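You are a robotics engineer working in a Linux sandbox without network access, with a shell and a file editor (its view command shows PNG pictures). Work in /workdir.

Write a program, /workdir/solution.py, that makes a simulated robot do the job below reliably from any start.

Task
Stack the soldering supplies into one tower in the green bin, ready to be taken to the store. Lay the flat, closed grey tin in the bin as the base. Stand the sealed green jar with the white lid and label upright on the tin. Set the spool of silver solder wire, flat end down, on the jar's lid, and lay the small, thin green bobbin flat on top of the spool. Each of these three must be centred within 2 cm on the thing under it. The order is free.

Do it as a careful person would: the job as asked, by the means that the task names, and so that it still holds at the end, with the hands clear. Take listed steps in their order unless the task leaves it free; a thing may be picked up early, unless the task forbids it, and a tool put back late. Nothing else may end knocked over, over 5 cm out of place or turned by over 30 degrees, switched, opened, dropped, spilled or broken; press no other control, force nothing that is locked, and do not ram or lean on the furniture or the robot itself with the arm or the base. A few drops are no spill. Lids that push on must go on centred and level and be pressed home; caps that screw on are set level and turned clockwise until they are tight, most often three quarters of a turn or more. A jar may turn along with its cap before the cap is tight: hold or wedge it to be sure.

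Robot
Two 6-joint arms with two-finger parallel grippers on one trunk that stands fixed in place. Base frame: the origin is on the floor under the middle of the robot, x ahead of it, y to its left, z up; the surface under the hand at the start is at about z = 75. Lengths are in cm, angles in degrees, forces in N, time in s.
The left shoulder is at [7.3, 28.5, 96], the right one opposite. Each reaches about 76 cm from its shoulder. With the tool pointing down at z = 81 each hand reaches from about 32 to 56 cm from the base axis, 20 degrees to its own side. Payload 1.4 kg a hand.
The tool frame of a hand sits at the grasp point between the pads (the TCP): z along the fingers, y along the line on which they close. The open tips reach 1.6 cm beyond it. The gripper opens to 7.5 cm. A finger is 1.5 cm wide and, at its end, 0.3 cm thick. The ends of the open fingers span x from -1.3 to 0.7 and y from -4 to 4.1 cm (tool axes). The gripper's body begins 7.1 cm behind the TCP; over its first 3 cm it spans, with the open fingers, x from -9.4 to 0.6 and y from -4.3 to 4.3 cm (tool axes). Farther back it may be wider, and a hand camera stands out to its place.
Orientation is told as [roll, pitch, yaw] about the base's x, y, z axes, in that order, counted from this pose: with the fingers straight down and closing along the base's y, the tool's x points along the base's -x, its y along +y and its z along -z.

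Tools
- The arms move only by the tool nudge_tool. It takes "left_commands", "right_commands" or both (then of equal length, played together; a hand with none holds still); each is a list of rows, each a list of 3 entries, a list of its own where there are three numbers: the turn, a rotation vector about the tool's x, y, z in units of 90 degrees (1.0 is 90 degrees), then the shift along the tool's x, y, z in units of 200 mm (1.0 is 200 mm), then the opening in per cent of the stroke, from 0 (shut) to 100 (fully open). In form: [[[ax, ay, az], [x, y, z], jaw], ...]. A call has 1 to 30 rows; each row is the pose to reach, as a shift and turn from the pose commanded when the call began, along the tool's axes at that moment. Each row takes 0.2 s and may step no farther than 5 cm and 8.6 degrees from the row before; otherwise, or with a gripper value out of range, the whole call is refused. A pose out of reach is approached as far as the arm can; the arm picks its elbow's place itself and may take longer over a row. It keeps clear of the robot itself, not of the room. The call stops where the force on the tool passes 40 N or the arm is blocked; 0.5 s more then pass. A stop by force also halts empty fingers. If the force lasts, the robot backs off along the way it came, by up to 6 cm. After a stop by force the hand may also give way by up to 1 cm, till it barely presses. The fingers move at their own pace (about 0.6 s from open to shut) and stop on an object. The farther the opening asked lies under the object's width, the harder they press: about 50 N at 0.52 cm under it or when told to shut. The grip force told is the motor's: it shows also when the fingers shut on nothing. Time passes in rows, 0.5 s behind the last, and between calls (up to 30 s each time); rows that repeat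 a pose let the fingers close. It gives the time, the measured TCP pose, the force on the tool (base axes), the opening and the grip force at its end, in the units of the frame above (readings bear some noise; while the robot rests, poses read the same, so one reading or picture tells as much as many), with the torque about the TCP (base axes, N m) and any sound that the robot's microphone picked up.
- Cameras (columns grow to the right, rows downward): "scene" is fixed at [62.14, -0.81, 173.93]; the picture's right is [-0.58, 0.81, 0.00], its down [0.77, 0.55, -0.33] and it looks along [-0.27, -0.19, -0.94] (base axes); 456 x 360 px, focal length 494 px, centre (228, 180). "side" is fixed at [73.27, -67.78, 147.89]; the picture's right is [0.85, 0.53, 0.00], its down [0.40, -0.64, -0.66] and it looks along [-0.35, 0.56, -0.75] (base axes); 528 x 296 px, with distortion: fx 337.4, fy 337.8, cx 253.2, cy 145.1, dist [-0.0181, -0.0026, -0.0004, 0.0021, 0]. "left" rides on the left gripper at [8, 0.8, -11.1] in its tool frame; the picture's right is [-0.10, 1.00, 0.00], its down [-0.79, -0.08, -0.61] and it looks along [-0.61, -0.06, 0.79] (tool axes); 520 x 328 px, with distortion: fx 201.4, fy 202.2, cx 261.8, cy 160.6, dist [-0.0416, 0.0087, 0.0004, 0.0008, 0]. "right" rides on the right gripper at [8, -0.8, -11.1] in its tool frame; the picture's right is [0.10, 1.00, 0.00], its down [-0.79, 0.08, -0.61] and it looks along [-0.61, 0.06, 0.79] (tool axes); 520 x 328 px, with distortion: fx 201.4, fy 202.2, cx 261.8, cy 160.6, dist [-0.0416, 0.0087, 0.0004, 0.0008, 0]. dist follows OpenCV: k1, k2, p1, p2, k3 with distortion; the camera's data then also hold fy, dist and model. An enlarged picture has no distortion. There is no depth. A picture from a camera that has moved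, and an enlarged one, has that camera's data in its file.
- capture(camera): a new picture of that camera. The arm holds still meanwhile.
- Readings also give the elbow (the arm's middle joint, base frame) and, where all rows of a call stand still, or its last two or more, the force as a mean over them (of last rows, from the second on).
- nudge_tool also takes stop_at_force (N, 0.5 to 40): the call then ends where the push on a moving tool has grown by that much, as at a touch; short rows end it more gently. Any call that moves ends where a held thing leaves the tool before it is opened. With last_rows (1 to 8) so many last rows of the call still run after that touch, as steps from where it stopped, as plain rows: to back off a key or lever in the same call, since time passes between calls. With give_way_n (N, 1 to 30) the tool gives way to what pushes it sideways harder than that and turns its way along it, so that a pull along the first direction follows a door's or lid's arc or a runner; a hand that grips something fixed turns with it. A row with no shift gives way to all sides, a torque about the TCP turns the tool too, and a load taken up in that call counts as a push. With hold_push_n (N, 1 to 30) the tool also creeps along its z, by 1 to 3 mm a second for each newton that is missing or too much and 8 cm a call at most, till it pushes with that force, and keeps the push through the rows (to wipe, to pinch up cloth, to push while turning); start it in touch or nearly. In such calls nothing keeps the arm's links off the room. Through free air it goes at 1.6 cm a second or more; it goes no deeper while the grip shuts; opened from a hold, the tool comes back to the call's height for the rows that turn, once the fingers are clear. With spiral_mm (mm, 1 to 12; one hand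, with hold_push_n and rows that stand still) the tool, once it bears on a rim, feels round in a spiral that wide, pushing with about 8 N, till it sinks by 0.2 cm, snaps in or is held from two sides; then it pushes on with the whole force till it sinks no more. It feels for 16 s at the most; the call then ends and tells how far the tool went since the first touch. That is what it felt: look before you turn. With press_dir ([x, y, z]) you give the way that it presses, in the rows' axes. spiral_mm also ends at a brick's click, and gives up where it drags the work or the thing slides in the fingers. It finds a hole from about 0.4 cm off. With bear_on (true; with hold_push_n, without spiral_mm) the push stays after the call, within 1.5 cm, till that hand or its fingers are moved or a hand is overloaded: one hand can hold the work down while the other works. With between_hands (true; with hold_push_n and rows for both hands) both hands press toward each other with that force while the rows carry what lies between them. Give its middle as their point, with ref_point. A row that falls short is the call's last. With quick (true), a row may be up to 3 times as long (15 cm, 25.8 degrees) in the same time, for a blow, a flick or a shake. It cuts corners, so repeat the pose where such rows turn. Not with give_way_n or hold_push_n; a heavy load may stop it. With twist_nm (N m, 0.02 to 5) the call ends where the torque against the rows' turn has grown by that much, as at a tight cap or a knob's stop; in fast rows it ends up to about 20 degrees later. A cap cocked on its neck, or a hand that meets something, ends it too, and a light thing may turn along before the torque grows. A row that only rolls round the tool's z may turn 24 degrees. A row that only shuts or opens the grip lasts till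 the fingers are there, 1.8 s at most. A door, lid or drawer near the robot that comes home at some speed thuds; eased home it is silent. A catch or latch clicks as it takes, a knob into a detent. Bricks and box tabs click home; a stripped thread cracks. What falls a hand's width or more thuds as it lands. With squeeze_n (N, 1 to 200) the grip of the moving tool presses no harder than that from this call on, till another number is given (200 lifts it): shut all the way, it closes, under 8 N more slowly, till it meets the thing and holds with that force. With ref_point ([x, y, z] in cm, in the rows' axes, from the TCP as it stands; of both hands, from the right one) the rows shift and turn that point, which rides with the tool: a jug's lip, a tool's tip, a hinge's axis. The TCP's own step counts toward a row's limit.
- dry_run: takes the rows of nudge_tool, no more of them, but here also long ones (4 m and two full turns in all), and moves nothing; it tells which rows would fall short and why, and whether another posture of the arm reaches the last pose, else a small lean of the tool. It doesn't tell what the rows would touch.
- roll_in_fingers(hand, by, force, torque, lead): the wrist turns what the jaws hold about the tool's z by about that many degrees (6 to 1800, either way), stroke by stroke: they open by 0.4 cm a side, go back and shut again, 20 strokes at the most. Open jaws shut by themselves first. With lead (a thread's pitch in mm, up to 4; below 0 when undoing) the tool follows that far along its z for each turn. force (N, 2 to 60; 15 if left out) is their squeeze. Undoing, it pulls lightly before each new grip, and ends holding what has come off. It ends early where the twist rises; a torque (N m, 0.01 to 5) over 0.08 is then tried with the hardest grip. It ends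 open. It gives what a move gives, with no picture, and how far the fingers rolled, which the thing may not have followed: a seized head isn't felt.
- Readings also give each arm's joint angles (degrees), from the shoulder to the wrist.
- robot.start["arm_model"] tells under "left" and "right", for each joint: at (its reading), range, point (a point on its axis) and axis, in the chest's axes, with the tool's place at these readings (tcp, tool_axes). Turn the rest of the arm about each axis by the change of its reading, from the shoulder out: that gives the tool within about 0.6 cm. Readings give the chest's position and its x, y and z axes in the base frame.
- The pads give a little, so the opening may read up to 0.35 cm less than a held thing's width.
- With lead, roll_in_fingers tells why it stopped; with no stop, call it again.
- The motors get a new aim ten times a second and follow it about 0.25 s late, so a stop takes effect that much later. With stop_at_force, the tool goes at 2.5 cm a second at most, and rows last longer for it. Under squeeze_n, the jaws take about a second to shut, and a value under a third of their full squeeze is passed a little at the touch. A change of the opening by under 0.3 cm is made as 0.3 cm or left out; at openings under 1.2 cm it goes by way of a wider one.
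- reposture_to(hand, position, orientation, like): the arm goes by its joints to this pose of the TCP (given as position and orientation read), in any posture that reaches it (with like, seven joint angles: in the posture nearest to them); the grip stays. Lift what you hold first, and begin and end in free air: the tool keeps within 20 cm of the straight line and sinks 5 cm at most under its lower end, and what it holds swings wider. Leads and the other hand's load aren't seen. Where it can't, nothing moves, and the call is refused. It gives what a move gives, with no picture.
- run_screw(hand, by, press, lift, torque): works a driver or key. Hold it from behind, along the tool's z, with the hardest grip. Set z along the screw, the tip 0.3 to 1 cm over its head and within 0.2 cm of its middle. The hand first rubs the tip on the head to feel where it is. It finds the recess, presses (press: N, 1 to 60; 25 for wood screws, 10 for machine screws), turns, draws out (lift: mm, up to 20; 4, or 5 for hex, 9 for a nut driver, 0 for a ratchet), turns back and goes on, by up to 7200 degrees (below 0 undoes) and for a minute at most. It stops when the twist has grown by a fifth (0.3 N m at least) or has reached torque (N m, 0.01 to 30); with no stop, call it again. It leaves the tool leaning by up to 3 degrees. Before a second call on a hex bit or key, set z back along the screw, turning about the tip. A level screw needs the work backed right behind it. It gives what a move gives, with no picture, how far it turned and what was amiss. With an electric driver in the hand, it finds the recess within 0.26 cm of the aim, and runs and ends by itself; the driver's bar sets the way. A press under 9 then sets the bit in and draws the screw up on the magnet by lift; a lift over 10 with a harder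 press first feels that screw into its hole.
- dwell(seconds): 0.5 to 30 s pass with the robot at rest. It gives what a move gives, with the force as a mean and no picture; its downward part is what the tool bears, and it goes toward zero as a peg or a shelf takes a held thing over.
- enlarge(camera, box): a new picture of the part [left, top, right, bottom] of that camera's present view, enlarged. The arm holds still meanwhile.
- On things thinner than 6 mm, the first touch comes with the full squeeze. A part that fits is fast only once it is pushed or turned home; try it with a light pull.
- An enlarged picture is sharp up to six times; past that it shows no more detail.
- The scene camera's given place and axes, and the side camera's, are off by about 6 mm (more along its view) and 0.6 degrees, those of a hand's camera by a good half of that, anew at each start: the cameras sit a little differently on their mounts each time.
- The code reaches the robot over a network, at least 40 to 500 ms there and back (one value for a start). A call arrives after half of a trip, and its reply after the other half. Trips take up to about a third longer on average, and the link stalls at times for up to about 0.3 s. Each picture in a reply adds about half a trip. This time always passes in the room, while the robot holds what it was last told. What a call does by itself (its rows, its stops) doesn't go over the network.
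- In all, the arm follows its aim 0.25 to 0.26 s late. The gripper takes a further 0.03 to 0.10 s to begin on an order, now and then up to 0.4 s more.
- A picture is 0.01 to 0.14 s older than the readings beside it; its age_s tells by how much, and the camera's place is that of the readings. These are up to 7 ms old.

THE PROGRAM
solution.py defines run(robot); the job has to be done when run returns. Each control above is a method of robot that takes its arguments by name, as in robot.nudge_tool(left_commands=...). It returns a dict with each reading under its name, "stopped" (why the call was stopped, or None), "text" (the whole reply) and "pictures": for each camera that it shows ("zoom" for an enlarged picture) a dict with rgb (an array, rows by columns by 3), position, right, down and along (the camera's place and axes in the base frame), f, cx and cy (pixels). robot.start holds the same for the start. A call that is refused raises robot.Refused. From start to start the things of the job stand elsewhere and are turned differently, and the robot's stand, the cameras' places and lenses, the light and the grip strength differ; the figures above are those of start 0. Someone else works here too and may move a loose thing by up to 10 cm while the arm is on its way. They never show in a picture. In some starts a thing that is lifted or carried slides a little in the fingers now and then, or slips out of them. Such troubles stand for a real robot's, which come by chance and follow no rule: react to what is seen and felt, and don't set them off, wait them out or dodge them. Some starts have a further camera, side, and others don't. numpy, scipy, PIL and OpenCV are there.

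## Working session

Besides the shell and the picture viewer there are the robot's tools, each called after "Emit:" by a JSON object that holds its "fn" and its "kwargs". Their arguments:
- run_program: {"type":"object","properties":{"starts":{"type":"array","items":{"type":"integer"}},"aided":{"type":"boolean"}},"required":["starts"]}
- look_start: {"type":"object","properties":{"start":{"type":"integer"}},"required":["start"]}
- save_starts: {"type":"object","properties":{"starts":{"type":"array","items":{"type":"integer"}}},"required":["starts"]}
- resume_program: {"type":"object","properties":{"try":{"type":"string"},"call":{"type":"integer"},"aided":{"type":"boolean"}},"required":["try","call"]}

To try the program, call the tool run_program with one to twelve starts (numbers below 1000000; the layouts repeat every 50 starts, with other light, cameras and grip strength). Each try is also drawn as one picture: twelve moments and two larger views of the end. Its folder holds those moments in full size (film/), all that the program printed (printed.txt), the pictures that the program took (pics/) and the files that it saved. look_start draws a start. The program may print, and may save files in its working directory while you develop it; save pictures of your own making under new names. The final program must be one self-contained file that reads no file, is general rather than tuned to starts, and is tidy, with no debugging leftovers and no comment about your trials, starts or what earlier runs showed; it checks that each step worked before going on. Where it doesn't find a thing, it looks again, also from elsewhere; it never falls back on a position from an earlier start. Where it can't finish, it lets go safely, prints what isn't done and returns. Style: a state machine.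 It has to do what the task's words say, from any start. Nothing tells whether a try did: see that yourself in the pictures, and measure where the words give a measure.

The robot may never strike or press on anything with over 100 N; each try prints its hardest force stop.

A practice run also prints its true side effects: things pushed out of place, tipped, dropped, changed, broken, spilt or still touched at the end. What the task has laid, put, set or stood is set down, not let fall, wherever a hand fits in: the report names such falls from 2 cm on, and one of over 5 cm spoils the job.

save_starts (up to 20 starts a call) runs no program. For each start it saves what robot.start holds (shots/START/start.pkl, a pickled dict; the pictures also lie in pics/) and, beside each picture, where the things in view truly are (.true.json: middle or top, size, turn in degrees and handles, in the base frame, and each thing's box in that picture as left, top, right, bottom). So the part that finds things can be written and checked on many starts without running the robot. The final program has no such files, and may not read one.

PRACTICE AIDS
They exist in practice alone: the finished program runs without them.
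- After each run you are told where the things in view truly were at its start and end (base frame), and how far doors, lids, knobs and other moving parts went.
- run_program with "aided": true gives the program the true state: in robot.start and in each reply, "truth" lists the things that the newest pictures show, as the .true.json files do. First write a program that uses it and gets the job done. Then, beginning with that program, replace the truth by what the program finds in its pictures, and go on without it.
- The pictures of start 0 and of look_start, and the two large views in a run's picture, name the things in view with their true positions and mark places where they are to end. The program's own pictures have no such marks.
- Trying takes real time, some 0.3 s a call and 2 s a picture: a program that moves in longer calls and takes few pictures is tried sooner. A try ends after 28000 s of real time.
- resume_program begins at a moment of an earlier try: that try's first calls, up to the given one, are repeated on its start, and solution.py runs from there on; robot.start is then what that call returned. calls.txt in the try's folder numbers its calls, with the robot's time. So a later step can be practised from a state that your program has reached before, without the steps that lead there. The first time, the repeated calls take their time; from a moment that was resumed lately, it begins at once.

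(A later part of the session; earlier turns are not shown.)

```bash
cd /workdir; cat > util.py <<'E'
import pickle, json, glob, numpy as np
def load(s): return pickle.load(open(f'shots/{s}/start.pkl','rb'))
def truth(s):
    T={}
    for f in sorted(glob.glob(f'shots/{s}/pics/*.true.json')):
        for t in json.load(open(f))['things']:
            k=t['name']
            c=t.get('centre',t.get('top'))
            while k in T and T[k].get('centre',T[k].get('top'))!=c: k+='+'
            T.setdefault(k,t)
    return T
E
python3 -c "
from util import *
for s in range(50):
    T=truth(s); st=load(s)
    print(s,list(st['pictures']), st['left_position'],st['right_position'],st['chest position'], st['pictures']['scene']['position'],st['pictures']['scene']['rgb'].shape,st['pictures']['scene']['f'])
    for k,t in sorted(T.items()): 
        if s<6 or not k.startswith(('small','lid','green pass bin 9')): print('    ',k,t.get('centre',t.get('top')),t['size'],t['yaw'],t.get('tilt'),t.get('foot_top_z'))
" | head -330
```

```text
0 ['scene', 'right', 'left', 'side'] [27.36, 0.83, 96.77] [30.05, -31.92, 101.96] [-0.01, 0.01, 96.0] [ 62.14  -0.81 173.93] (360, 456, 3) 494.5
     black antistatic tray [50.0, 21.5, 76.2] [26.8, 18.0, 2.5] -83.0 0 [75.0, 77.5]
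     cold paste jar [37.0, -15.5, 78.0] [6.2, 6.2, 6.0] -30.0 0 [75.0, 81.0]
     desiccant tin [54.1, -37.1, 75.7] [10.0, 5.5, 1.4] -114.0 0 [75.0, 76.4]
     green pass bin [55.0, -13.5, 78.0] [15.8, 20.0, 6.0] -86.0 0 [75.0, 81.0]
     green pass bin 901 [55.0, -13.5, 75.4] [13.6, 18.6] -86.0 None None
     lid [37.0, -15.5, 80.6] [5.3, 5.2, 1.5] -30.0 0 [79.8, 81.3]
     small transformer [50.3, 18.1, 77.7] [5.6, 4.6, 4.6] -88.0 0 [75.4, 80.0]
     small transformer+ [49.8, 25.0, 77.7] [5.6, 4.6, 4.6] -79.0 0 [75.4, 80.0]
     solder spool [33.8, 8.4, 77.0] [5.8, 5.8, 4.0] -107.0 0 [75.0, 79.0]
     solder wick bobbin [49.1, -27.4, 75.4] [4.3, 4.3, 0.9] -14.0 0 [75.0, 75.9]
1 ['scene', 'right', 'left', 'side'] [30.12, 14.1, 96.68] [26.74, -45.99, 96.43] [-0.01, 0.01, 96.0] [ 31.78 -27.93 180.65] (360, 456, 3) 455.2
     black antistatic tray [56.2, 40.0, 76.2] [26.8, 18.0, 2.5] -83.0 0 [75.0, 77.5]
     cold paste jar [43.2, 3.0, 78.0] [6.2, 6.2, 6.0] -30.0 0 [75.0, 81.0]
     desiccant tin [69.7, -13.3, 75.7] [10.0, 5.5, 1.4] 42.0 0 [75.0, 76.4]
     green pass bin [61.2, 5.0, 78.0] [15.8, 20.0, 6.0] -86.0 0 [75.0, 81.0]
     green pass bin 901 [61.2, 5.0, 75.4] [13.6, 18.6] -86.0 None None
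     lid [43.2, 3.0, 80.6] [5.3, 5.2, 1.5] -30.0 0 [79.8, 81.3]
     pin headers box [50.0, -70.0, 78.0] [11.0, 16.0, 6.0] -60.0 0 [75.0, 81.0]
     small transformer [56.5, 36.6, 77.7] [5.6, 4.6, 4.6] -88.0 0 [75.4, 80.0]
     small transformer+ [56.0, 43.5, 77.7] [5.6, 4.6, 4.6] -79.0 0 [75.4, 80.0]
     solder spool [35.0, 20.0, 77.0] [5.8, 5.8, 4.0] 7.0 0 [75.0, 79.0]
     solder wick bobbin [35.6, -14.9, 75.4] [4.3, 4.3, 0.9] 22.0 0 [75.0, 75.9]
2 ['scene', 'right', 'left', 'side'] [27.19, 3.54, 96.72] [26.61, -29.08, 96.58] [0.0, -0.0, 96.0] [ 51.46 -43.47 170.28] (360, 456, 3) 352.6
     black antistatic tray [50.0, 24.8, 76.2] [26.8, 18.0, 2.5] -83.0 0 [75.0, 77.5]
     cold paste jar [37.0, -12.2, 78.0] [6.2, 6.2, 6.0] -30.0 0 [75.0, 81.0]
     desiccant tin [53.3, -36.4, 75.7] [10.0, 5.5, 1.4] 89.0 0 [75.0, 76.4]
     green pass bin [55.0, -10.2, 78.0] [15.8, 20.0, 6.0] -86.0 0 [75.0, 81.0]
     green pass bin 901 [55.0, -10.2, 75.4] [13.6, 18.6] -86.0 None None
     lid [37.0, -12.2, 80.6] [5.3, 5.2, 1.5] -30.0 0 [79.8, 81.3]
     small transformer [50.3, 21.4, 77.7] [5.6, 4.6, 4.6] -88.0 0 [75.4, 80.0]
     small transformer+ [49.8, 28.3, 77.7] [5.6, 4.6, 4.6] -79.0 0 [75.4, 80.0]
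     solder spool [34.0, 5.9, 77.0] [5.8, 5.8, 4.0] -85.0 0 [75.0, 79.0]
     solder wick bobbin [31.8, -35.4, 75.4] [4.3, 4.3, 0.9] 130.0 0 [75.0, 75.9]
3 ['scene', 'right', 'left', 'side'] [32.12, 9.61, 96.67] [26.07, -46.82, 101.85] [0.0, 0.01, 96.01] [ 21.6  -44.28 206.35] (360, 456, 3) 494.5
     cold paste jar [51.4, 3.0, 78.0] [6.2, 6.2, 6.0] -30.0 0 [75.0, 81.0]
     desiccant tin [61.1, -21.4, 75.7] [10.0, 5.5, 1.4] -136.0 0 [75.0, 76.4]
     green pass bin [69.4, 5.0, 78.0] [15.8, 20.0, 6.0] -86.0 0 [75.0, 81.0]
     green pass bin 901 [69.4, 5.0, 75.4] [13.6, 18.6] -86.0 None None
     lid [51.4, 3.0, 80.6] [5.3, 5.2, 1.5] -30.0 0 [79.8, 81.3]
     pin headers box [50.0, -70.0, 78.0] [11.0, 16.0, 6.0] -60.0 0 [75.0, 81.0]
     solder spool [47.4, 15.0, 77.0] [5.8, 5.8, 4.0] -133.0 0 [75.0, 79.0]
     solder wick bobbin [47.9, -7.0, 75.4] [4.3, 4.3, 0.9] -153.0 0 [75.0, 75.9]
4 ['scene', 'right', 'left', 'side'] [27.35, -0.27, 96.82] [29.57, -25.98, 103.39] [0.01, 0.0, 96.01] [ 52.17 -28.3  177.6 ] (360, 456, 3) 340.8
     black antistatic tray [50.0, 19.2, 76.2] [26.8, 18.0, 2.5] -83.0 0 [75.0, 77.5]
     cold paste jar [37.0, -17.8, 78.0] [6.2, 6.2, 6.0] -30.0 0 [75.0, 81.0]
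     desiccant tin [66.4, -35.9, 75.7] [10.0, 5.5, 1.4] 143.0 0 [75.0, 76.4]
     green pass bin [55.0, -15.8, 78.0] [15.8, 20.0, 6.0] -86.0 0 [75.0, 81.0]
     green pass bin 901 [55.0, -15.8, 75.4] [13.6, 18.6] -86.0 None None
     lid [37.0, -17.8, 80.6] [5.3, 5.2, 1.5] -30.0 0 [79.8, 81.3]
     small transformer [50.3, 15.8, 77.7] [5.6, 4.6, 4.6] -88.0 0 [75.4, 80.0]
     small transformer+ [49.8, 22.7, 77.7] [5.6, 4.6, 4.6] -79.0 0 [75.4, 80.0]
     solder spool [35.2, -4.3, 77.0] [5.8, 5.8, 4.0] 156.0 0 [75.0, 79.0]
     solder wick bobbin [45.6, -32.2, 75.4] [4.3, 4.3, 0.9] 139.0 0 [75.0, 75.9]
5 ['scene', 'right', 'left', 'side'] [31.64, 10.29, 96.74] [26.06, -46.6, 96.36] [-0.01, -0.01, 96.02] [ 31.37 -39.1  176.12] (360, 456, 3) 439.6
     cold paste jar [54.1, 3.0, 78.0] [6.2, 6.2, 6.0] -30.0 0 [75.0, 81.0]
     desiccant tin [78.4, -21.2, 75.7] [10.0, 5.5, 1.4] -44.0 0 [75.0, 76.4]
     green pass bin 901 [72.1, 5.0, 75.4] [13.6, 18.6] -86.0 None None
     lid [54.1, 3.0, 80.6] [5.3, 5.2, 1.5] -30.0 0 [79.8, 81.3]
     pin headers box [50.0, -70.0, 78.0] [11.0, 16.0, 6.0] -60.0 0 [75.0, 81.0]
     solder spool [43.7, 14.2, 77.0] [5.8, 5.8, 4.0] -101.0 0 [75.0, 79.0]
     solder wick bobbin [45.7, -4.3, 75.4] [4.3, 4.3, 0.9] 160.0 0 [75.0, 75.9]
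6 ['scene', 'right', 'left', 'side'] [31.18, 24.44, 96.56] [30.55, -39.03, 96.43] [0.01, -0.01, 96.0] [ 63.33 -18.24 172.33] (360, 456, 3) 494.5
     black antistatic tray [50.0, 52.3, 76.2] [26.8, 18.0, 2.5] -83.0 0 [75.0, 77.5]
     cold paste jar [37.0, 15.3, 78.0] [6.2, 6.2, 6.0] -30.0 0 [75.0, 81.0]
     desiccant tin [54.5, 2.0, 75.7] [10.0, 5.5, 1.4] 42.0 0 [75.0, 76.4]
     green pass bin [55.0, 17.3, 78.0] [15.8, 20.0, 6.0] -86.0 0 [75.0, 81.0]
     pin headers box [50.0, -70.0, 78.0] [11.0, 16.0, 6.0] -60.0 0 [75.0, 81.0]
     solder spool [43.2, 33.2, 77.0] [5.8, 5.8, 4.0] 87.0 0 [75.0, 79.0]
     solder wick bobbin [36.4, 4.4, 75.4] [4.3, 4.3, 0.9] 149.0 0 [75.0, 75.9]
7 ['scene', 'right', 'left', 'side'] [29.87, 15.09, 96.64] [26.17, -46.4, 96.43] [-0.0, -0.01, 96.0] [  7.16 -46.7  203.56] (360, 456, 3) 494.5
     black antistatic tray [50.3, 40.0, 76.2] [26.8, 18.0, 2.5] -83.0 0 [75.0, 77.5]
     cold paste jar [37.3, 3.0, 78.0] [6.2, 6.2, 6.0] -30.0 0 [75.0, 81.0]
     desiccant tin [52.1, -16.1, 75.7] [10.0, 5.5, 1.4] 91.0 0 [75.0, 76.4]
     green pass bin [55.3, 5.0, 78.0] [15.8, 20.0, 6.0] -86.0 0 [75.0, 81.0]
     pin headers box [55.0, -70.0, 78.0] [11.0, 16.0, 6.0] -60.0 0 [75.0, 81.0]
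     solder spool [36.7, 16.6, 77.0] [5.8, 5.8, 4.0] 132.0 0 [75.0, 79.0]
     solder wick bobbin [41.0, -13.1, 75.4] [4.3, 4.3, 0.9] -162.0 0 [75.0, 75.9]
8 ['scene', 'right', 'left', 'side'] [30.81, 24.91, 96.61] [28.93, -41.88, 96.44] [0.01, 0.01, 96.0] [ 28.05  -9.85 179.28] (360, 456, 3) 268.2
     black antistatic tray [45.0, 47.3, 76.2] [26.8, 18.0, 2.5] -83.0 0 [75.0, 77.5]
     cold paste jar [32.0, 10.3, 78.0] [6.2, 6.2, 6.0] -30.0 0 [75.0, 81.0]
     desiccant tin [57.0, -10.2, 75.7] [10.0, 5.5, 1.4] 42.0 0 [75.0, 76.4]
     green pass bin [50.0, 12.3, 78.0] [15.8, 20.0, 6.0] -86.0 0 [75.0, 81.0]
     pin headers box [45.0, -70.0, 78.0] [11.0, 16.0, 6.0] -60.0 0 [75.0, 81.0]
     solder spool [26.6, 29.0, 77.0] [5.8, 5.8, 4.0] -57.0 0 [75.0, 79.0]
     solder wick bobbin [34.1, -6.7, 75.4] [4.3, 4.3, 0.9] -68.0 0 [75.0, 75.9]
9 ['scene', 'right', 'left', 'side'] [30.33, 13.65, 96.65] [27.44, -45.13, 96.44] [0.02, -0.02, 95.99] [ 60.38  -2.89 211.34] (360, 456, 3) 494.5
     black antistatic tray [53.5, 45.0, 76.2] [26.8, 18.0, 2.5] -83.0 0 [75.0, 77.5]
     cold paste jar [40.5, 8.0, 78.0] [6.2, 6.2, 6.0] -30.0 0 [75.0, 81.0]
     desiccant tin [50.1, -15.6, 75.7] [10.0, 5.5, 1.4] -3.0 0 [75.0, 76.4]
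     green pass bin [58.5, 10.0, 78.0] [15.8, 20.0, 6.0] -86.0 0 [75.0, 81.0]
     pin headers box [50.0, -65.0, 78.0] [11.0, 16.0, 6.0] -60.0 0 [75.0, 81.0]
     solder spool [36.0, 19.0, 77.0] [5.8, 5.8, 4.0] -18.0 0 [75.0, 79.0]
     solder wick bobbin [33.5, -10.5, 75.4] [4.3, 4.3, 0.9] 49.0 0 [75.0, 75.9]
10 ['scene', 'right', 'left', 'side'] [26.6, 6.47, 96.65] [23.65, -49.38, 96.55] [-0.0, -0.0, 96.0] [ 58.15 -10.3  176.85] (360, 456, 3) 442.2
     black antistatic tray [50.0, 35.8, 76.2] [26.8, 18.0, 2.5] -83.0 0 [75.0, 77.5]
     cold paste jar [37.0, -1.2, 78.0] [6.2, 6.2, 6.0] -30.0 0 [75.0, 81.0]
     desiccant tin [51.1, -25.4, 75.7] [10.0, 5.5, 1.4] -41.0 0 [75.0, 76.4]
     green pass bin [55.0, 0.8, 78.0] [15.8, 20.0, 6.0] -86.0 0 [75.0, 81.0]
     pin headers box [50.0, -70.0, 78.0] [11.0, 16.0, 6.0] -60.0 0 [75.0, 81.0]
     solder spool [36.3, 10.0, 77.0] [5.8, 5.8, 4.0] -69.0 0 [75.0, 79.0]
     solder wick bobbin [35.8, -19.7, 75.4] [4.3, 4.3, 0.9] 107.0 0 [75.0, 75.9]
11 ['scene', 'right', 'left', 'side'] [25.77, 29.93, 98.77] [31.05, -37.32, 96.24] [0.01, -0.0, 95.99] [ 25.48  -6.14 177.29] (360, 456, 3) 491.0
     black antistatic tray [45.0, 57.2, 76.2] [26.8, 18.0, 2.5] -83.0 0 [75.0, 77.5]
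     cold paste jar [32.0, 20.2, 78.0] [6.2, 6.2, 6.0] -30.0 0 [75.0, 81.0]
     desiccant tin [45.3, -3.0, 75.7] [10.0, 5.5, 1.4] 31.0 0 [75.0, 76.4]
     green pass bin [50.0, 22.2, 78.0] [15.8, 20.0, 6.0] -86.0 0 [75.0, 81.0]
     pin headers box [45.0, -70.0, 78.0] [11.0, 16.0, 6.0] -60.0 0 [75.0, 81.0]
     solder spool [33.1, 35.2, 77.0] [5.8, 5.8, 4.0] -90.0 0 [75.0, 79.0]
     solder wick bobbin [23.7, -3.9, 75.4] [4.3, 4.3, 0.9] -162.0 0 [75.0, 75.9]
12 ['scene', 'right', 'left', 'side'] [32.02, 33.66, 96.59] [27.24, 1.98, 96.68] [-0.01, -0.01, 96.0] [  2.83   7.5  164.34] (360, 456, 3) 424.7
     black antistatic tray [45.0, 64.6, 76.2] [26.8, 18.0, 2.5] -83.0 0 [75.0, 77.5]
     cold paste jar [32.0, 27.6, 78.0] [6.2, 6.2, 6.0] -30.0 0 [75.0, 81.0]
     desiccant tin [35.9, 13.1, 75.7] [10.0, 5.5, 1.4] -54.0 0 [75.0, 76.4]
     green pass bin [50.0, 29.6, 78.0] [15.8, 20.0, 6.0] -86.0 0 [75.0, 81.0]
     solder spool [23.8, 36.9, 77.0] [5.8, 5.8, 4.0] 157.0 0 [75.0, 79.0]
     solder wick bobbin [32.8, 2.6, 75.4] [4.3, 4.3, 0.9] -85.0 0 [75.0, 75.9]
13 ['scene', 'right', 'left', 'side'] [31.37, 11.04, 96.72] [24.6, -48.24, 102.31] [0.0, 0.01, 95.98] [ 22.81 -17.59 174.19] (360, 456, 3) 494.5
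     cold paste jar [52.5, -2.0, 78.0] [6.2, 6.2, 6.0] -30.0 0 [75.0, 81.0]
     desiccant tin [61.2, -21.3, 75.7] [10.0, 5.5, 1.4] 32.0 0 [75.0, 76.4]
     solder spool [50.6, 7.2, 77.0] [5.8, 5.8, 4.0] -112.0 0 [75.0, 79.0]
     solder wick bobbin [44.8, -12.8, 75.4] [4.3, 4.3, 0.9] -52.0 0 [75.0, 75.9]
14 ['scene', 'right', 'left', 'side'] [30.14, 25.29, 102.97] [29.25, -41.27, 96.34] [-0.02, -0.0, 96.0] [ 14.32 -18.82 173.76] (360, 456, 3) 371.3
     black antistatic tray [50.0, 52.4, 76.2] [26.8, 18.0, 2.5] -83.0 0 [75.0, 77.5]
     cold paste jar [37.0, 15.4, 78.0] [6.2, 6.2, 6.0] -30.0 0 [75.0, 81.0]
     desiccant tin [59.9, -8.9, 75.7] [10.0, 5.5, 1.4] 126.0 0 [75.0, 76.4]
     green pass bin [55.0, 17.4, 78.0] [15.8, 20.0, 6.0] -86.0 0 [75.0, 81.0]
     pin headers box [50.0, -70.0, 78.0] [11.0, 16.0, 6.0] -60.0 0 [75.0, 81.0]
     solder spool [47.2, 32.5, 77.0] [5.8, 5.8, 4.0] 24.0 0 [75.0, 79.0]
     solder wick bobbin [45.2, -5.2, 75.4] [4.3, 4.3, 0.9] -13.0 0 [75.0, 75.9]
15 ['scene', 'right', 'left', 'side'] [27.22, 2.73, 96.73] [19.63, -51.88, 96.48] [-0.0, -0.02, 95.99] [ 60.24  -3.26 176.79] (360, 456, 3) 494.5
     black antistatic tray [50.0, 25.4, 76.2] [26.8, 18.0, 2.5] -83.0 0 [75.0, 77.5]
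     cold paste jar [37.0, -11.6, 78.0] [6.2, 6.2, 6.0] -30.0 0 [75.0, 81.0]
     desiccant tin [45.4, -33.9, 75.7] [10.0, 5.5, 1.4] -61.0 0 [75.0, 76.4]
     green pass bin [55.0, -9.6, 78.0] [15.8, 20.0, 6.0] -86.0 0 [75.0, 81.0]
     pin headers box [50.0, -70.0, 78.0] [11.0, 16.0, 6.0] -60.0 0 [75.0, 81.0]
     solder spool [34.1, 6.6, 77.0] [5.8, 5.8, 4.0] 151.0 0 [75.0, 79.0]
     solder wick bobbin [28.3, -19.4, 75.4] [4.3, 4.3, 0.9] 69.0 0 [75.0, 75.9]
16 ['scene', 'right', 'left', 'side'] [29.87, 14.89, 96.62] [27.98, -43.71, 96.32] [0.0, -0.0, 96.01] [ 72.7   -6.98 175.1 ] (360, 456, 3) 404.1
     black antistatic tray [55.0, 44.2, 76.2] [26.8, 18.0, 2.5] -83.0 0 [75.0, 77.5]
     cold paste jar [42.0, 7.2, 78.0] [6.2, 6.2, 6.0] -30.0 0 [75.0, 81.0]
     desiccant tin [62.9, -16.9, 75.7] [10.0, 5.5, 1.4] 10.0 0 [75.0, 76.4]
     green pass bin [60.0, 9.2, 78.0] [15.8, 20.0, 6.0] -86.0 0 [75.0, 81.0]
     solder spool [37.3, 29.3, 77.0] [5.8, 5.8, 4.0] 176.0 0 [75.0, 79.0]
     solder wick bobbin [39.1, -2.6, 75.4] [4.3, 4.3, 0.9] 122.0 0 [75.0, 75.9]
17 ['scene', 'right', 'left', 'side'] [33.68, 20.28, 96.61] [28.83, -42.54, 96.51] [0.01, -0.02, 95.98] [ 1.0000e-01 -2.8050e+01  2.0442e+02] (360, 456, 3) 494.5
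     black antistatic tray [50.0, 47.5, 76.2] [26.8, 18.0, 2.5] -83.0 0 [75.0, 77.5]
     cold paste jar [37.0, 10.5, 78.0] [6.2, 6.2, 6.0] -30.0 0 [75.0, 81.0]
     desiccant tin [61.8, -5.4, 75.7] [10.0, 5.5, 1.4] -97.0 0 [75.0, 76.4]
     green pass bin [55.0, 12.5, 78.0] [15.8, 20.0, 6.0] -86.0 0 [75.0, 81.0]
     pin headers box [50.0, -75.0, 78.0] [11.0, 16.0, 6.0] -60.0 0 [75.0, 81.0]
     solder spool [35.2, 26.6, 77.0] [5.8, 5.8, 4.0] -6.0 0 [75.0, 79.0]
     solder wick bobbin [41.9, -9.6, 75.4] [4.3, 4.3, 0.9] -104.0 0 [75.0, 75.9]
18 ['scene', 'right', 'left', 'side'] [28.52, 27.39, 96.59] [30.94, -37.32, 96.31] [-0.0, -0.01, 95.99] [ 14.24 -11.99 176.52] (360, 456, 3) 354.4
     black antistatic tray [45.0, 56.8, 76.2] [26.8, 18.0, 2.5] -83.0 0 [75.0, 77.5]
     cold paste jar [32.0, 19.8, 78.0] [6.2, 6.2, 6.0] -30.0 0 [75.0, 81.0]
     desiccant tin [59.5, 2.4, 75.7] [10.0, 5.5, 1.4] 38.0 0 [75.0, 76.4]
     green pass bin [50.0, 21.8, 78.0] [15.8, 20.0, 6.0] -86.0 0 [75.0, 81.0]
     pin headers box [45.0, -70.0, 78.0] [11.0, 16.0, 6.0] -60.0 0 [75.0, 81.0]
     solder spool [26.1, 35.5, 77.0] [5.8, 5.8, 4.0] 62.0 0 [75.0, 79.0]
     solder wick bobbin [37.0, -1.2, 75.4] [4.3, 4.3, 0.9] -133.0 0 [75.0, 75.9]
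19 ['scene', 'right', 'left', 'side'] [25.83, 8.34, 101.75] [25.33, -47.42, 96.53] [0.01, 0.0, 96.01] [ 24.11  50.8  145.07] (360, 456, 3) 449.9
     cold paste jar [46.3, 3.0, 78.0] [6.2, 6.2, 6.0] -30.0 0 [75.0, 81.0]
     desiccant tin [65.5, -24.1, 75.7] [10.0, 5.5, 1.4] 56.0 0 [75.0, 76.4]
     pin headers box [40.0, -70.0, 78.0] [11.0, 16.0, 6.0] -60.0 0 [75.0, 81.0]
     solder spool [39.7, 12.3, 77.0] [5.8, 5.8, 4.0] -79.0 0 [75.0, 79.0]
     solder wick bobbin [48.8, -13.0, 75.4] [4.3, 4.3, 0.9] -42.0 0 [75.0, 75.9]
20 ['scene', 'right', 'left', 'side'] [27.38, 0.89, 96.75] [33.7, -32.37, 96.6] [-0.01, 0.01, 96.01] [ 71.1  -27.89 168.4 ] (360, 456, 3) 371.9
     black antistatic tray [55.0, 21.5, 76.2] [26.8, 18.0, 2.5] -83.0 0 [75.0, 77.5]
     cold paste jar [42.0, -15.5, 78.0] [6.2, 6.2, 6.0] -30.0 0 [75.0, 81.0]
     desiccant tin [49.4, -35.4, 75.7] [10.0, 5.5, 1.4] 20.0 0 [75.0, 76.4]
     green pass bin [60.0, -13.5, 78.0] [15.8, 20.0, 6.0] -86.0 0 [75.0, 81.0]
     solder spool [33.3, -4.9, 77.0] [5.8, 5.8, 4.0] -162.0 0 [75.0, 79.0]
     solder wick bobbin [38.8, -23.9, 75.4] [4.3, 4.3, 0.9] 3.0 0 [75.0, 75.9]
21 ['scene', 'right', 'left', 'side'] [27.36, 2.4, 96.71] [35.38, -29.78, 96.62] [0.01, -0.01, 96.01] [ 70.84  31.31 205.25] (360, 456, 3) 494.5
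     black antistatic tray [55.0, 27.5, 76.2] [26.8, 18.0, 2.5] -83.0 0 [75.0, 77.5]
     cold paste jar [42.0, -9.5, 78.0] [6.2, 6.2, 6.0] -30.0 0 [75.0, 81.0]
     desiccant tin [71.0, -27.6, 75.7] [10.0, 5.5, 1.4] -158.0 0 [75.0, 76.4]
     green pass bin [60.0, -7.5, 78.0] [15.8, 20.0, 6.0] -86.0 0 [75.0, 81.0]
     pin headers box [55.0, -65.0, 78.0] [11.0, 16.0, 6.0] -60.0 0 [75.0, 81.0]
     solder spool [36.9, 12.3, 77.0] [5.8, 5.8, 4.0] -12.0 0 [75.0, 79.0]
     solder wick bobbin [38.6, -34.0, 75.4] [4.3, 4.3, 0.9] 158.0 0 [75.0, 75.9]
22 ['scene', 'right', 'left', 'side'] [29.9, 25.89, 98.68] [30.03, -39.51, 96.21] [0.0, 0.0, 95.99] [ 14.91   1.43 176.64] (360, 456, 3) 347.1
     black antistatic tray [50.0, 53.7, 76.2] [26.8, 18.0, 2.5] -83.0 0 [75.0, 77.5]
     cold paste jar [37.0, 16.7, 78.0] [6.2, 6.2, 6.0] -30.0 0 [75.0, 81.0]
     desiccant tin [64.0, 1.3, 75.7] [10.0, 5.5, 1.4] 51.0 0 [75.0, 76.4]
     green pass bin [55.0, 18.7, 78.0] [15.8, 20.0, 6.0] -86.0 0 [75.0, 81.0]
     pin headers box [50.0, -75.0, 78.0] [11.0, 16.0, 6.0] -60.0 0 [75.0, 81.0]
     solder spool [30.8, 33.4, 77.0] [5.8, 5.8, 4.0] -146.0 0 [75.0, 79.0]
     solder wick bobbin [44.8, -8.1, 75.4] [4.3, 4.3, 0.9] -102.0 0 [75.0, 75.9]
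23 ['scene', 'right', 'left', 'side'] [26.07, 7.8, 99.75] [24.14, -48.6, 96.43] [0.01, 0.01, 96.01] [ 34.48 -29.18 175.78] (360, 456, 3) 494.5
     black antistatic tray [50.0, 32.6, 76.2] [26.8, 18.0, 2.5] -83.0 0 [75.0, 77.5]
     cold paste jar [37.0, -4.4, 78.0] [6.2, 6.2, 6.0] -30.0 0 [75.0, 81.0]
     desiccant tin [56.3, -16.8, 75.7] [10.0, 5.5, 1.4] 25.0 0 [75.0, 76.4]
     green pass bin [55.0, -2.4, 78.0] [15.8, 20.0, 6.0] -86.0 0 [75.0, 81.0]
     pin headers box [50.0, -65.0, 78.0] [11.0, 16.0, 6.0] -60.0 0 [75.0, 81.0]
     solder spool [41.3, 12.9, 77.0] [5.8, 5.8, 4.0] 158.0 0 [75.0, 79.0]
     solder wick bobbin [44.3, -25.7, 75.4] [4.3, 4.3, 0.9] -69.0 0 [75.0, 75.9]
24 ['scene', 'right', 'left', 'side'] [27.09, 4.01, 98.8] [32.34, -22.7, 99.04] [0.01, 0.01, 96.01] [ 61.48 -40.02 203.47] (360, 456, 3) 494.5
     black antistatic tray [50.0, 30.8, 76.2] [26.8, 18.0, 2.5] -83.0 0 [75.0, 77.5]
     cold paste jar [37.0, -6.2, 78.0] [6.2, 6.2, 6.0] -30.0 0 [75.0, 81.0]
     desiccant tin [59.8, -25.6, 75.7] [10.0, 5.5, 1.4] 29.0 0 [75.0, 76.4]
     green pass bin [55.0, -4.2, 78.0] [15.8, 20.0, 6.0] -86.0 0 [75.0, 81.0]
     solder spool [37.9, 7.1, 77.0] [5.8, 5.8, 4.0] -117.0 0 [75.0, 79.0]
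     solder wick bobbin [30.2, -31.2, 75.4] [4.3, 4.3, 0.9] 93.0 0 [75.0, 75.9]
25 ['scene', 'right', 'left', 'side'] [30.16, 24.94, 96.55] [30.77, -38.03, 96.41] [-0.0, 0.01, 95.98] [ 56.96 -10.06 174.18] (360, 456, 3) 437.0
     black antistatic tray [45.0, 55.7, 76.2] [26.8, 18.0, 2.5] -83.0 0 [75.0, 77.5]
     cold paste jar [32.0, 18.7, 78.0] [6.2, 6.2, 6.0] -30.0 0 [75.0, 81.0]
     desiccant tin [54.1, -2.7, 75.7] [10.0, 5.5, 1.4] 119.0 0 [75.0, 76.4]
     green pass bin [50.0, 20.7, 78.0] [15.8, 20.0, 6.0] -86.0 0 [75.0, 81.0]
     pin headers box [45.0, -70.0, 78.0] [11.0, 16.0, 6.0] -60.0 0 [75.0, 81.0]
     solder spool [38.7, 34.7, 77.0] [5.8, 5.8, 4.0] 87.0 0 [75.0, 79.0]
     solder wick bobbin [24.6, 2.6, 75.4] [4.3, 4.3, 0.9] -23.0 0 [75.0, 75.9]
26 ['scene', 'right', 'left', 'side'] [34.0, 20.02, 96.64] [29.24, -41.26, 96.31] [0.0, -0.0, 96.01] [  8.11   6.8  172.44] (360, 456, 3) 375.4
     black antistatic tray [50.0, 52.3, 76.2] [26.8, 18.0, 2.5] -83.0 0 [75.0, 77.5]
     cold paste jar [37.0, 15.3, 78.0] [6.2, 6.2, 6.0] -30.0 0 [75.0, 81.0]
     desiccant tin [49.4, -11.7, 75.7] [10.0, 5.5, 1.4] -40.0 0 [75.0, 76.4]
     green pass bin [55.0, 17.3, 78.0] [15.8, 20.0, 6.0] -86.0 0 [75.0, 81.0]
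     pin headers box [50.0, -65.0, 78.0] [11.0, 16.0, 6.0] -60.0 0 [75.0, 81.0]
     solder spool [36.6, 31.5, 77.0] [5.8, 5.8, 4.0] 73.0 0 [75.0, 79.0]
     solder wick bobbin [37.1, -9.6, 75.4] [4.3, 4.3, 0.9] -62.0 0 [75.0, 75.9]
27 ['scene', 'right', 'left', 'side'] [33.3, 20.87, 99.01] [26.98, -45.19, 102.04] [-0.01, -0.01, 95.99] [ 16.79   4.   176.58] (360, 456, 3) 269.0
     black antistatic tray [50.0, 44.8, 76.2] [26.8, 18.0, 2.5] -83.0 0 [75.0, 77.5]
     cold paste jar [37.0, 7.8, 78.0] [6.2, 6.2, 6.0] -30.0 0 [75.0, 81.0]
     desiccant tin [48.8, -12.9, 75.7] [10.0, 5.5, 1.4] -140.0 0 [75.0, 76.4]
     green pass bin [55.0, 9.8, 78.0] [15.8, 20.0, 6.0] -86.0 0 [75.0, 81.0]
     pin headers box [50.0, -70.0, 78.0] [11.0, 16.0, 6.0] -60.0 0 [75.0, 81.0]
     solder spool [27.9, 17.3, 77.0] [5.8, 5.8, 4.0] -114.0 0 [75.0, 79.0]
     solder wick bobbin [32.5, -18.1, 75.4] [4.3, 4.3, 0.9] -21.0 0 [75.0, 75.9]
28 ['scene', 'right', 'left', 'side'] [30.41, 25.26, 96.56] [30.06, -39.37, 96.29] [0.01, -0.01, 96.0] [ 21.93 -13.39 176.09] (360, 456, 3) 335.5
     black antistatic tray [45.0, 53.8, 76.2] [26.8, 18.0, 2.5] -83.0 0 [75.0, 77.5]
     cold paste jar [32.0, 16.8, 78.0] [6.2, 6.2, 6.0] -30.0 0 [75.0, 81.0]
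     desiccant tin [55.6, -6.4, 75.7] [10.0, 5.5, 1.4] -95.0 0 [75.0, 76.4]
     green pass bin [50.0, 18.8, 78.0] [15.8, 20.0, 6.0] -86.0 0 [75.0, 81.0]
     pin headers box [45.0, -70.0, 78.0] [11.0, 16.0, 6.0] -60.0 0 [75.0, 81.0]
     solder spool [33.7, 31.9, 77.0] [5.8, 5.8, 4.0] 57.0 0 [75.0, 79.0]
     solder wick bobbin [40.0, 2.6, 75.4] [4.3, 4.3, 0.9] -37.0 0 [75.0, 75.9]
29 ['scene', 'right', 'left', 'side'] [25.79, 8.54, 101.04] [26.28, -46.46, 96.48] [0.01, -0.0, 95.99] [ 25.57   4.24 175.32] (360, 456, 3) 419.8
     cold paste jar [49.2, 3.0, 78.0] [6.2, 6.2, 6.0] -30.0 0 [75.0, 81.0]
     desiccant tin [57.0, -19.0, 75.7] [10.0, 5.5, 1.4] 26.0 0 [75.0, 76.4]
     pin headers box [50.0, -70.0, 78.0] [11.0, 16.0, 6.0] -60.0 0 [75.0, 81.0]
     solder spool [50.2, 20.1, 77.0] [5.8, 5.8, 4.0] -60.0 0 [75.0, 79.0]
     solder wick bobbin [39.7, -14.1, 75.4] [4.3, 4.3, 0.9] -91.0 0 [75.0, 75.9]
30 ['scene', 'right', 'left', 'side'] [34.69, 18.86, 96.63] [27.28, -45.37, 96.41] [0.0, 0.02, 96.0] [  1.88 -20.11 171.99] (360, 456, 3) 494.5
     black antistatic tray [50.0, 44.2, 76.2] [26.8, 18.0, 2.5] -83.0 0 [75.0, 77.5]
     cold paste jar [37.0, 7.2, 78.0] [6.2, 6.2, 6.0] -30.0 0 [75.0, 81.0]
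     desiccant tin [46.7, -13.1, 75.7] [10.0, 5.5, 1.4] -122.0 0 [75.0, 76.4]
     green pass bin [55.0, 9.2, 78.0] [15.8, 20.0, 6.0] -86.0 0 [75.0, 81.0]
     pin headers box [50.0, -75.0, 78.0] [11.0, 16.0, 6.0] -60.0 0 [75.0, 81.0]
     solder spool [27.7, 14.0, 77.0] [5.8, 5.8, 4.0] 98.0 0 [75.0, 79.0]
     solder wick bobbin [29.3, -7.7, 75.4] [4.3, 4.3, 0.9] 134.0 0 [75.0, 75.9]
31 ['scene', 'right', 'left', 'side'] [30.37, 13.68, 96.59] [26.29, -46.17, 96.59] [0.01, 0.0, 96.0] [ 29.12 -32.29 177.65] (360, 456, 3) 440.7
     cold paste jar [48.2, 3.0, 78.0] [6.2, 6.2, 6.0] -30.0 0 [75.0, 81.0]
     desiccant tin [74.6, -14.3, 75.7] [10.0, 5.5, 1.4] -83.0 0 [75.0, 76.4]
     green pass bin [66.2, 5.0, 78.0] [15.8, 20.0, 6.0] -86.0 0 [75.0, 81.0]
     pin headers box [50.0, -70.0, 78.0] [11.0, 16.0, 6.0] -60.0 0 [75.0, 81.0]
     solder spool [39.1, 19.5, 77.0] [5.8, 5.8, 4.0] -124.0 0 [75.0, 79.0]
     solder wick bobbin [41.7, -18.1, 75.4] [4.3, 4.3, 0.9] 96.0 0 [75.0, 75.9]
32 ['scene', 'right', 'left', 'side'] [35.04, 33.69, 96.66] [30.93, -37.11, 96.44] [-0.0, -0.01, 96.0] [ 13.1   -7.81 177.24] (360, 456, 3) 405.5
     black antistatic tray [50.0, 55.7, 76.2] [26.8, 18.0, 2.5] -83.0 0 [75.0, 77.5]
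     cold paste jar [37.0, 18.7, 78.0] [6.2, 6.2, 6.0] -30.0 0 [75.0, 81.0]
     desiccant tin [48.3, 1.0, 75.7] [10.0, 5.5, 1.4] -119.0 0 [75.0, 76.4]
     green pass bin [55.0, 20.7, 78.0] [15.8, 20.0, 6.0] -86.0 0 [75.0, 81.0]
     pin headers box [50.0, -70.0, 78.0] [11.0, 16.0, 6.0] -60.0 0 [75.0, 81.0]
     solder spool [29.0, 38.4, 77.0] [5.8, 5.8, 4.0] -145.0 0 [75.0, 79.0]
     solder wick bobbin [31.1, -2.2, 75.4] [4.3, 4.3, 0.9] -91.0 0 [75.0, 75.9]
33 ['scene', 'right', 'left', 'side'] [31.1, 11.65, 96.63] [25.37, -47.78, 96.49] [-0.0, -0.01, 96.02] [ 28.84 -35.66 177.3 ] (360, 456, 3) 494.5
     cold paste jar [51.1, -2.0, 78.0] [6.2, 6.2, 6.0] -30.0 0 [75.0, 81.0]
     desiccant tin [64.3, -24.6, 75.7] [10.0, 5.5, 1.4] 118.0 0 [75.0, 76.4]
     green pass bin [69.1, 0.0, 78.0] [15.8, 20.0, 6.0] -86.0 0 [75.0, 81.0]
     pin headers box [50.0, -75.0, 78.0] [11.0, 16.0, 6.0] -60.0 0 [75.0, 81.0]
     solder spool [44.1, 19.7, 77.0] [5.8, 5.8, 4.0] 148.0 0 [75.0, 79.0]
     solder wick bobbin [38.9, -12.0, 75.4] [4.3, 4.3, 0.9] -97.0 0 [75.0, 75.9]
34 ['scene', 'right', 'left', 'side'] [28.84, 17.04, 99.99] [31.58, -10.05, 96.67] [-0.0, 0.01, 95.99] [ 24.87  47.94 202.18] (360, 456, 3) 494.5
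     cold paste jar [42.0, 13.9, 78.0] [6.2, 6.2, 6.0] -30.0 0 [75.0, 81.0]
     desiccant tin [62.9, -8.0, 75.7] [10.0, 5.5, 1.4] 71.0 0 [75.0, 76.4]
     green pass bin [60.0, 15.9, 78.0] [15.8, 20.0, 6.0] -86.0 0 [75.0, 81.0]
     solder spool [34.9, 24.7, 77.0] [5.8, 5.8, 4.0] 73.0 0 [75.0, 79.0]
     solder wick bobbin [54.8, 2.0, 75.4] [4.3, 4.3, 0.9] -157.0 0 [75.0, 75.9]
35 ['scene', 'right', 'left', 'side'] [30.86, 12.39, 99.31] [25.1, -47.71, 96.51] [-0.0, -0.01, 96.0] [ 67.74  -6.81 180.65] (360, 456, 3) 387.5
     cold paste jar [58.6, -2.0, 78.0] [6.2, 6.2, 6.0] -30.0 0 [75.0, 81.0]
     desiccant tin [71.4, -20.8, 75.7] [10.0, 5.5, 1.4] -137.0 0 [75.0, 76.4]
     pin headers box [55.0, -75.0, 78.0] [11.0, 16.0, 6.0] -60.0 0 [75.0, 81.0]
     solder spool [60.4, 14.2, 77.0] [5.8, 5.8, 4.0] -178.0 0 [75.0, 79.0]
     solder wick bobbin [56.0, -18.8, 75.4] [4.3, 4.3, 0.9] 100.0 0 [75.0, 75.9]
36 ['scene', 'right', 'left', 'side'] [31.23, 39.95, 100.07] [31.14, -36.1, 96.18] [-0.01, -0.0, 95.99] [ 16.41  -1.25 209.83] (360, 456, 3) 494.5
     black antistatic tray [45.0, 57.9, 76.2] [26.8, 18.0, 2.5] -83.0 0 [75.0, 77.5]
     cold paste jar [32.0, 20.9, 78.0] [6.2, 6.2, 6.0] -30.0 0 [75.0, 81.0]
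     desiccant tin [42.4, -1.6, 75.7] [10.0, 5.5, 1.4] -108.0 0 [75.0, 76.4]
     green pass bin [50.0, 22.9, 78.0] [15.8, 20.0, 6.0] -86.0 0 [75.0, 81.0]
     pin headers box [45.0, -70.0, 78.0] [11.0, 16.0, 6.0] -60.0 0 [75.0, 81.0]Traceback (most recent call last):
  File "<string>", line 7, in <module>
    if s<6 or not k.startswith(('small','lid','green pass bin 9')): print('    ',k,t.get('centre',t.get('top')),t['size'],t['yaw'],t.get('tilt'),t.get('foot_top_z'))
                                                                                                                ~^^^^^^^^
KeyError: 'size'
```

```bash
cd /workdir; python3 -c "
from util import *
names=set()
for s in range(50):
    T=truth(s); st=load(s)
    names|=set(T)
    g=lambda k: ('%5.1f %5.1f'%tuple(T[k].get('centre',T[k].get('top'))[:2]) if k in T and ('centre' in T[k] or 'top' in T[k]) else '    ?      ')
    b='green pass bin' if 'green pass bin' in T else 'green pass bin 901'
    print('%2d'%s,len(st['pictures']),'bin',g(b),'jar',g('cold paste jar'),'tin',g('desiccant tin'),'%4d'%T['desiccant tin']['yaw'],'sp',g('solder spool'),'bob',g('solder wick bobbin'))
print(names)
for s in range(50):
    for k,t in truth(s).items():
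        if 'size' not in t: print(s,t)
"
python3 -c "
from util import *
import cv2
for cam,(w,h) in dict(scene=(456,360),side=(528,296)).items():
  for b in range(0,50,12):
    ims=[]
    for s in range(b,b+12):
        if s<50 and cam in load(s)['pictures']:
            im=cv2.resize(load(s)['pictures'][cam]['rgb'],(w,h))[:,:,::-1].copy()
        else: im=np.zeros((h,w,3),np.uint8)
        cv2.putText(im,str(s),(5,25),0,0.8,(0,0,255),2); ims.append(im)
    cv2.imwrite(f'pics/m_{cam}_{b}.png',np.vstack([np.hstack(ims[i:i+4]) for i in range(0,12,4)]))
"
```

```text
 0 4 bin  55.0 -13.5 jar  37.0 -15.5 tin  54.1 -37.1 -114 sp  33.8   8.4 bob  49.1 -27.4
 1 4 bin  61.2   5.0 jar  43.2   3.0 tin  69.7 -13.3   42 sp  35.0  20.0 bob  35.6 -14.9
 2 4 bin  55.0 -10.2 jar  37.0 -12.2 tin  53.3 -36.4   89 sp  34.0   5.9 bob  31.8 -35.4
 3 4 bin  69.4   5.0 jar  51.4   3.0 tin  61.1 -21.4 -136 sp  47.4  15.0 bob  47.9  -7.0
 4 4 bin  55.0 -15.8 jar  37.0 -17.8 tin  66.4 -35.9  143 sp  35.2  -4.3 bob  45.6 -32.2
 5 4 bin  72.1   5.0 jar  54.1   3.0 tin  78.4 -21.2  -44 sp  43.7  14.2 bob  45.7  -4.3
 6 4 bin  55.0  17.3 jar  37.0  15.3 tin  54.5   2.0   42 sp  43.2  33.2 bob  36.4   4.4
 7 4 bin  55.3   5.0 jar  37.3   3.0 tin  52.1 -16.1   91 sp  36.7  16.6 bob  41.0 -13.1
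 8 4 bin  50.0  12.3 jar  32.0  10.3 tin  57.0 -10.2   42 sp  26.6  29.0 bob  34.1  -6.7
 9 4 bin  58.5  10.0 jar  40.5   8.0 tin  50.1 -15.6   -3 sp  36.0  19.0 bob  33.5 -10.5
10 4 bin  55.0   0.8 jar  37.0  -1.2 tin  51.1 -25.4  -41 sp  36.3  10.0 bob  35.8 -19.7
11 4 bin  50.0  22.2 jar  32.0  20.2 tin  45.3  -3.0   31 sp  33.1  35.2 bob  23.7  -3.9
12 4 bin  50.0  29.6 jar  32.0  27.6 tin  35.9  13.1  -54 sp  23.8  36.9 bob  32.8   2.6
13 4 bin  70.5   0.0 jar  52.5  -2.0 tin  61.2 -21.3   32 sp  50.6   7.2 bob  44.8 -12.8
14 4 bin  55.0  17.4 jar  37.0  15.4 tin  59.9  -8.9  126 sp  47.2  32.5 bob  45.2  -5.2
15 4 bin  55.0  -9.6 jar  37.0 -11.6 tin  45.4 -33.9  -61 sp  34.1   6.6 bob  28.3 -19.4
16 4 bin  60.0   9.2 jar  42.0   7.2 tin  62.9 -16.9   10 sp  37.3  29.3 bob  39.1  -2.6
17 4 bin  55.0  12.5 jar  37.0  10.5 tin  61.8  -5.4  -97 sp  35.2  26.6 bob  41.9  -9.6
18 4 bin  50.0  21.8 jar  32.0  19.8 tin  59.5   2.4   38 sp  26.1  35.5 bob  37.0  -1.2
19 4 bin  64.3   5.0 jar  46.3   3.0 tin  65.5 -24.1   56 sp  39.7  12.3 bob  48.8 -13.0
20 4 bin  60.0 -13.5 jar  42.0 -15.5 tin  49.4 -35.4   20 sp  33.3  -4.9 bob  38.8 -23.9
21 4 bin  60.0  -7.5 jar  42.0  -9.5 tin  71.0 -27.6 -158 sp  36.9  12.3 bob  38.6 -34.0
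22 4 bin  55.0  18.7 jar  37.0  16.7 tin  64.0   1.3   51 sp  30.8  33.4 bob  44.8  -8.1
23 4 bin  55.0  -2.4 jar  37.0  -4.4 tin  56.3 -16.8   25 sp  41.3  12.9 bob  44.3 -25.7
24 4 bin  55.0  -4.2 jar  37.0  -6.2 tin  59.8 -25.6   29 sp  37.9   7.1 bob  30.2 -31.2
25 4 bin  50.0  20.7 jar  32.0  18.7 tin  54.1  -2.7  119 sp  38.7  34.7 bob  24.6   2.6
26 4 bin  55.0  17.3 jar  37.0  15.3 tin  49.4 -11.7  -40 sp  36.6  31.5 bob  37.1  -9.6
27 4 bin  55.0   9.8 jar  37.0   7.8 tin  48.8 -12.9 -140 sp  27.9  17.3 bob  32.5 -18.1
28 4 bin  50.0  18.8 jar  32.0  16.8 tin  55.6  -6.4  -95 sp  33.7  31.9 bob  40.0   2.6
29 4 bin  67.2   5.0 jar  49.2   3.0 tin  57.0 -19.0   26 sp  50.2  20.1 bob  39.7 -14.1
30 4 bin  55.0   9.2 jar  37.0   7.2 tin  46.7 -13.1 -122 sp  27.7  14.0 bob  29.3  -7.7
31 4 bin  66.2   5.0 jar  48.2   3.0 tin  74.6 -14.3  -83 sp  39.1  19.5 bob  41.7 -18.1
32 4 bin  55.0  20.7 jar  37.0  18.7 tin  48.3   1.0 -119 sp  29.0  38.4 bob  31.1  -2.2
33 4 bin  69.1   0.0 jar  51.1  -2.0 tin  64.3 -24.6  118 sp  44.1  19.7 bob  38.9 -12.0
34 4 bin  60.0  15.9 jar  42.0  13.9 tin  62.9  -8.0   71 sp  34.9  24.7 bob  54.8   2.0
35 4 bin  76.6   0.0 jar  58.6  -2.0 tin  71.4 -20.8 -137 sp  60.4  14.2 bob  56.0 -18.8
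36 4 bin  50.0  22.9 jar  32.0  20.9 tin  42.4  -1.6 -108 sp  28.9  34.1 bob  28.7   6.3
37 4 bin  78.1  10.0 jar  60.1   8.0 tin  66.9  -7.7   76 sp  54.7  25.5 bob  51.4  -4.3
38 4 bin  55.0  22.8 jar  37.0  20.8 tin  55.0   3.9 -125 sp  28.8  39.4 bob  45.1   7.7
39 4 bin  60.0  -2.5 jar  42.0  -4.5 tin  56.8 -27.4 -129 sp  36.2   7.2 bob  47.2 -27.6
40 4 bin  55.0  21.9 jar  37.0  19.9 tin  50.2  -2.7   17 sp  31.2  38.7 bob  27.8  13.6
41 4 bin  53.4   5.0 jar  35.4   3.0 tin  63.8 -12.3   41 sp  45.5  19.3 bob  45.6 -17.0
42 4 bin  60.0 -14.5 jar  42.0 -16.5 tin  57.8 -29.2  168 sp  40.3  -3.2 bob  45.9 -38.2
43 4 bin  41.9   0.0 jar  23.9  -2.0 tin  30.7 -27.8   56 sp  22.6  11.7 bob  29.7 -18.5
44 4 bin  55.0  14.8 jar  37.0  12.8 tin  51.8  -6.9   37 sp  34.9  33.5 bob  30.3  -8.7
45 4 bin  50.0  19.4 jar  32.0  17.4 tin  51.2  -4.2   67 sp  29.4  35.6 bob  23.1  -5.6
46 4 bin  55.0 -14.0 jar  37.0 -16.0 tin  65.3 -34.5  -38 sp  30.8   5.7 bob  27.9 -28.5
47 4 bin  55.0  24.5 jar  37.0  22.5 tin  52.8  -1.1 -103 sp  29.6  37.0 bob  30.3   3.8
48 4 bin  60.0  10.4 jar  42.0   8.4 tin  58.3 -21.2  146 sp  42.9  23.5 bob  45.8  -7.7
49 4 bin  55.0  14.9 jar  37.0  12.9 tin  50.6 -14.2  180 sp  38.7  26.0 bob  42.4  -5.6
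{'solder wick bobbin', 'green pass bin 901', 'cold paste jar', 'small transformer+', 'desiccant tin', 'black antistatic tray', 'pin headers box', 'lid', 'seventh assembly bench isolator dial', 'solder spool', 'small transformer', 'green pass bin'}
36 {'name': 'seventh assembly bench isolator dial', 'centre': [22.8, 49.5, 67.2], 'handles': [[22.7, 49.5, 67.2]], 'moves': 'turns', 'axis': [1.0, 0.0, 0.0], 'pivot': [24.0, 49.5, 67.2], 'now': 90.0, 'shut_open': [0.0, 90.0]}
```

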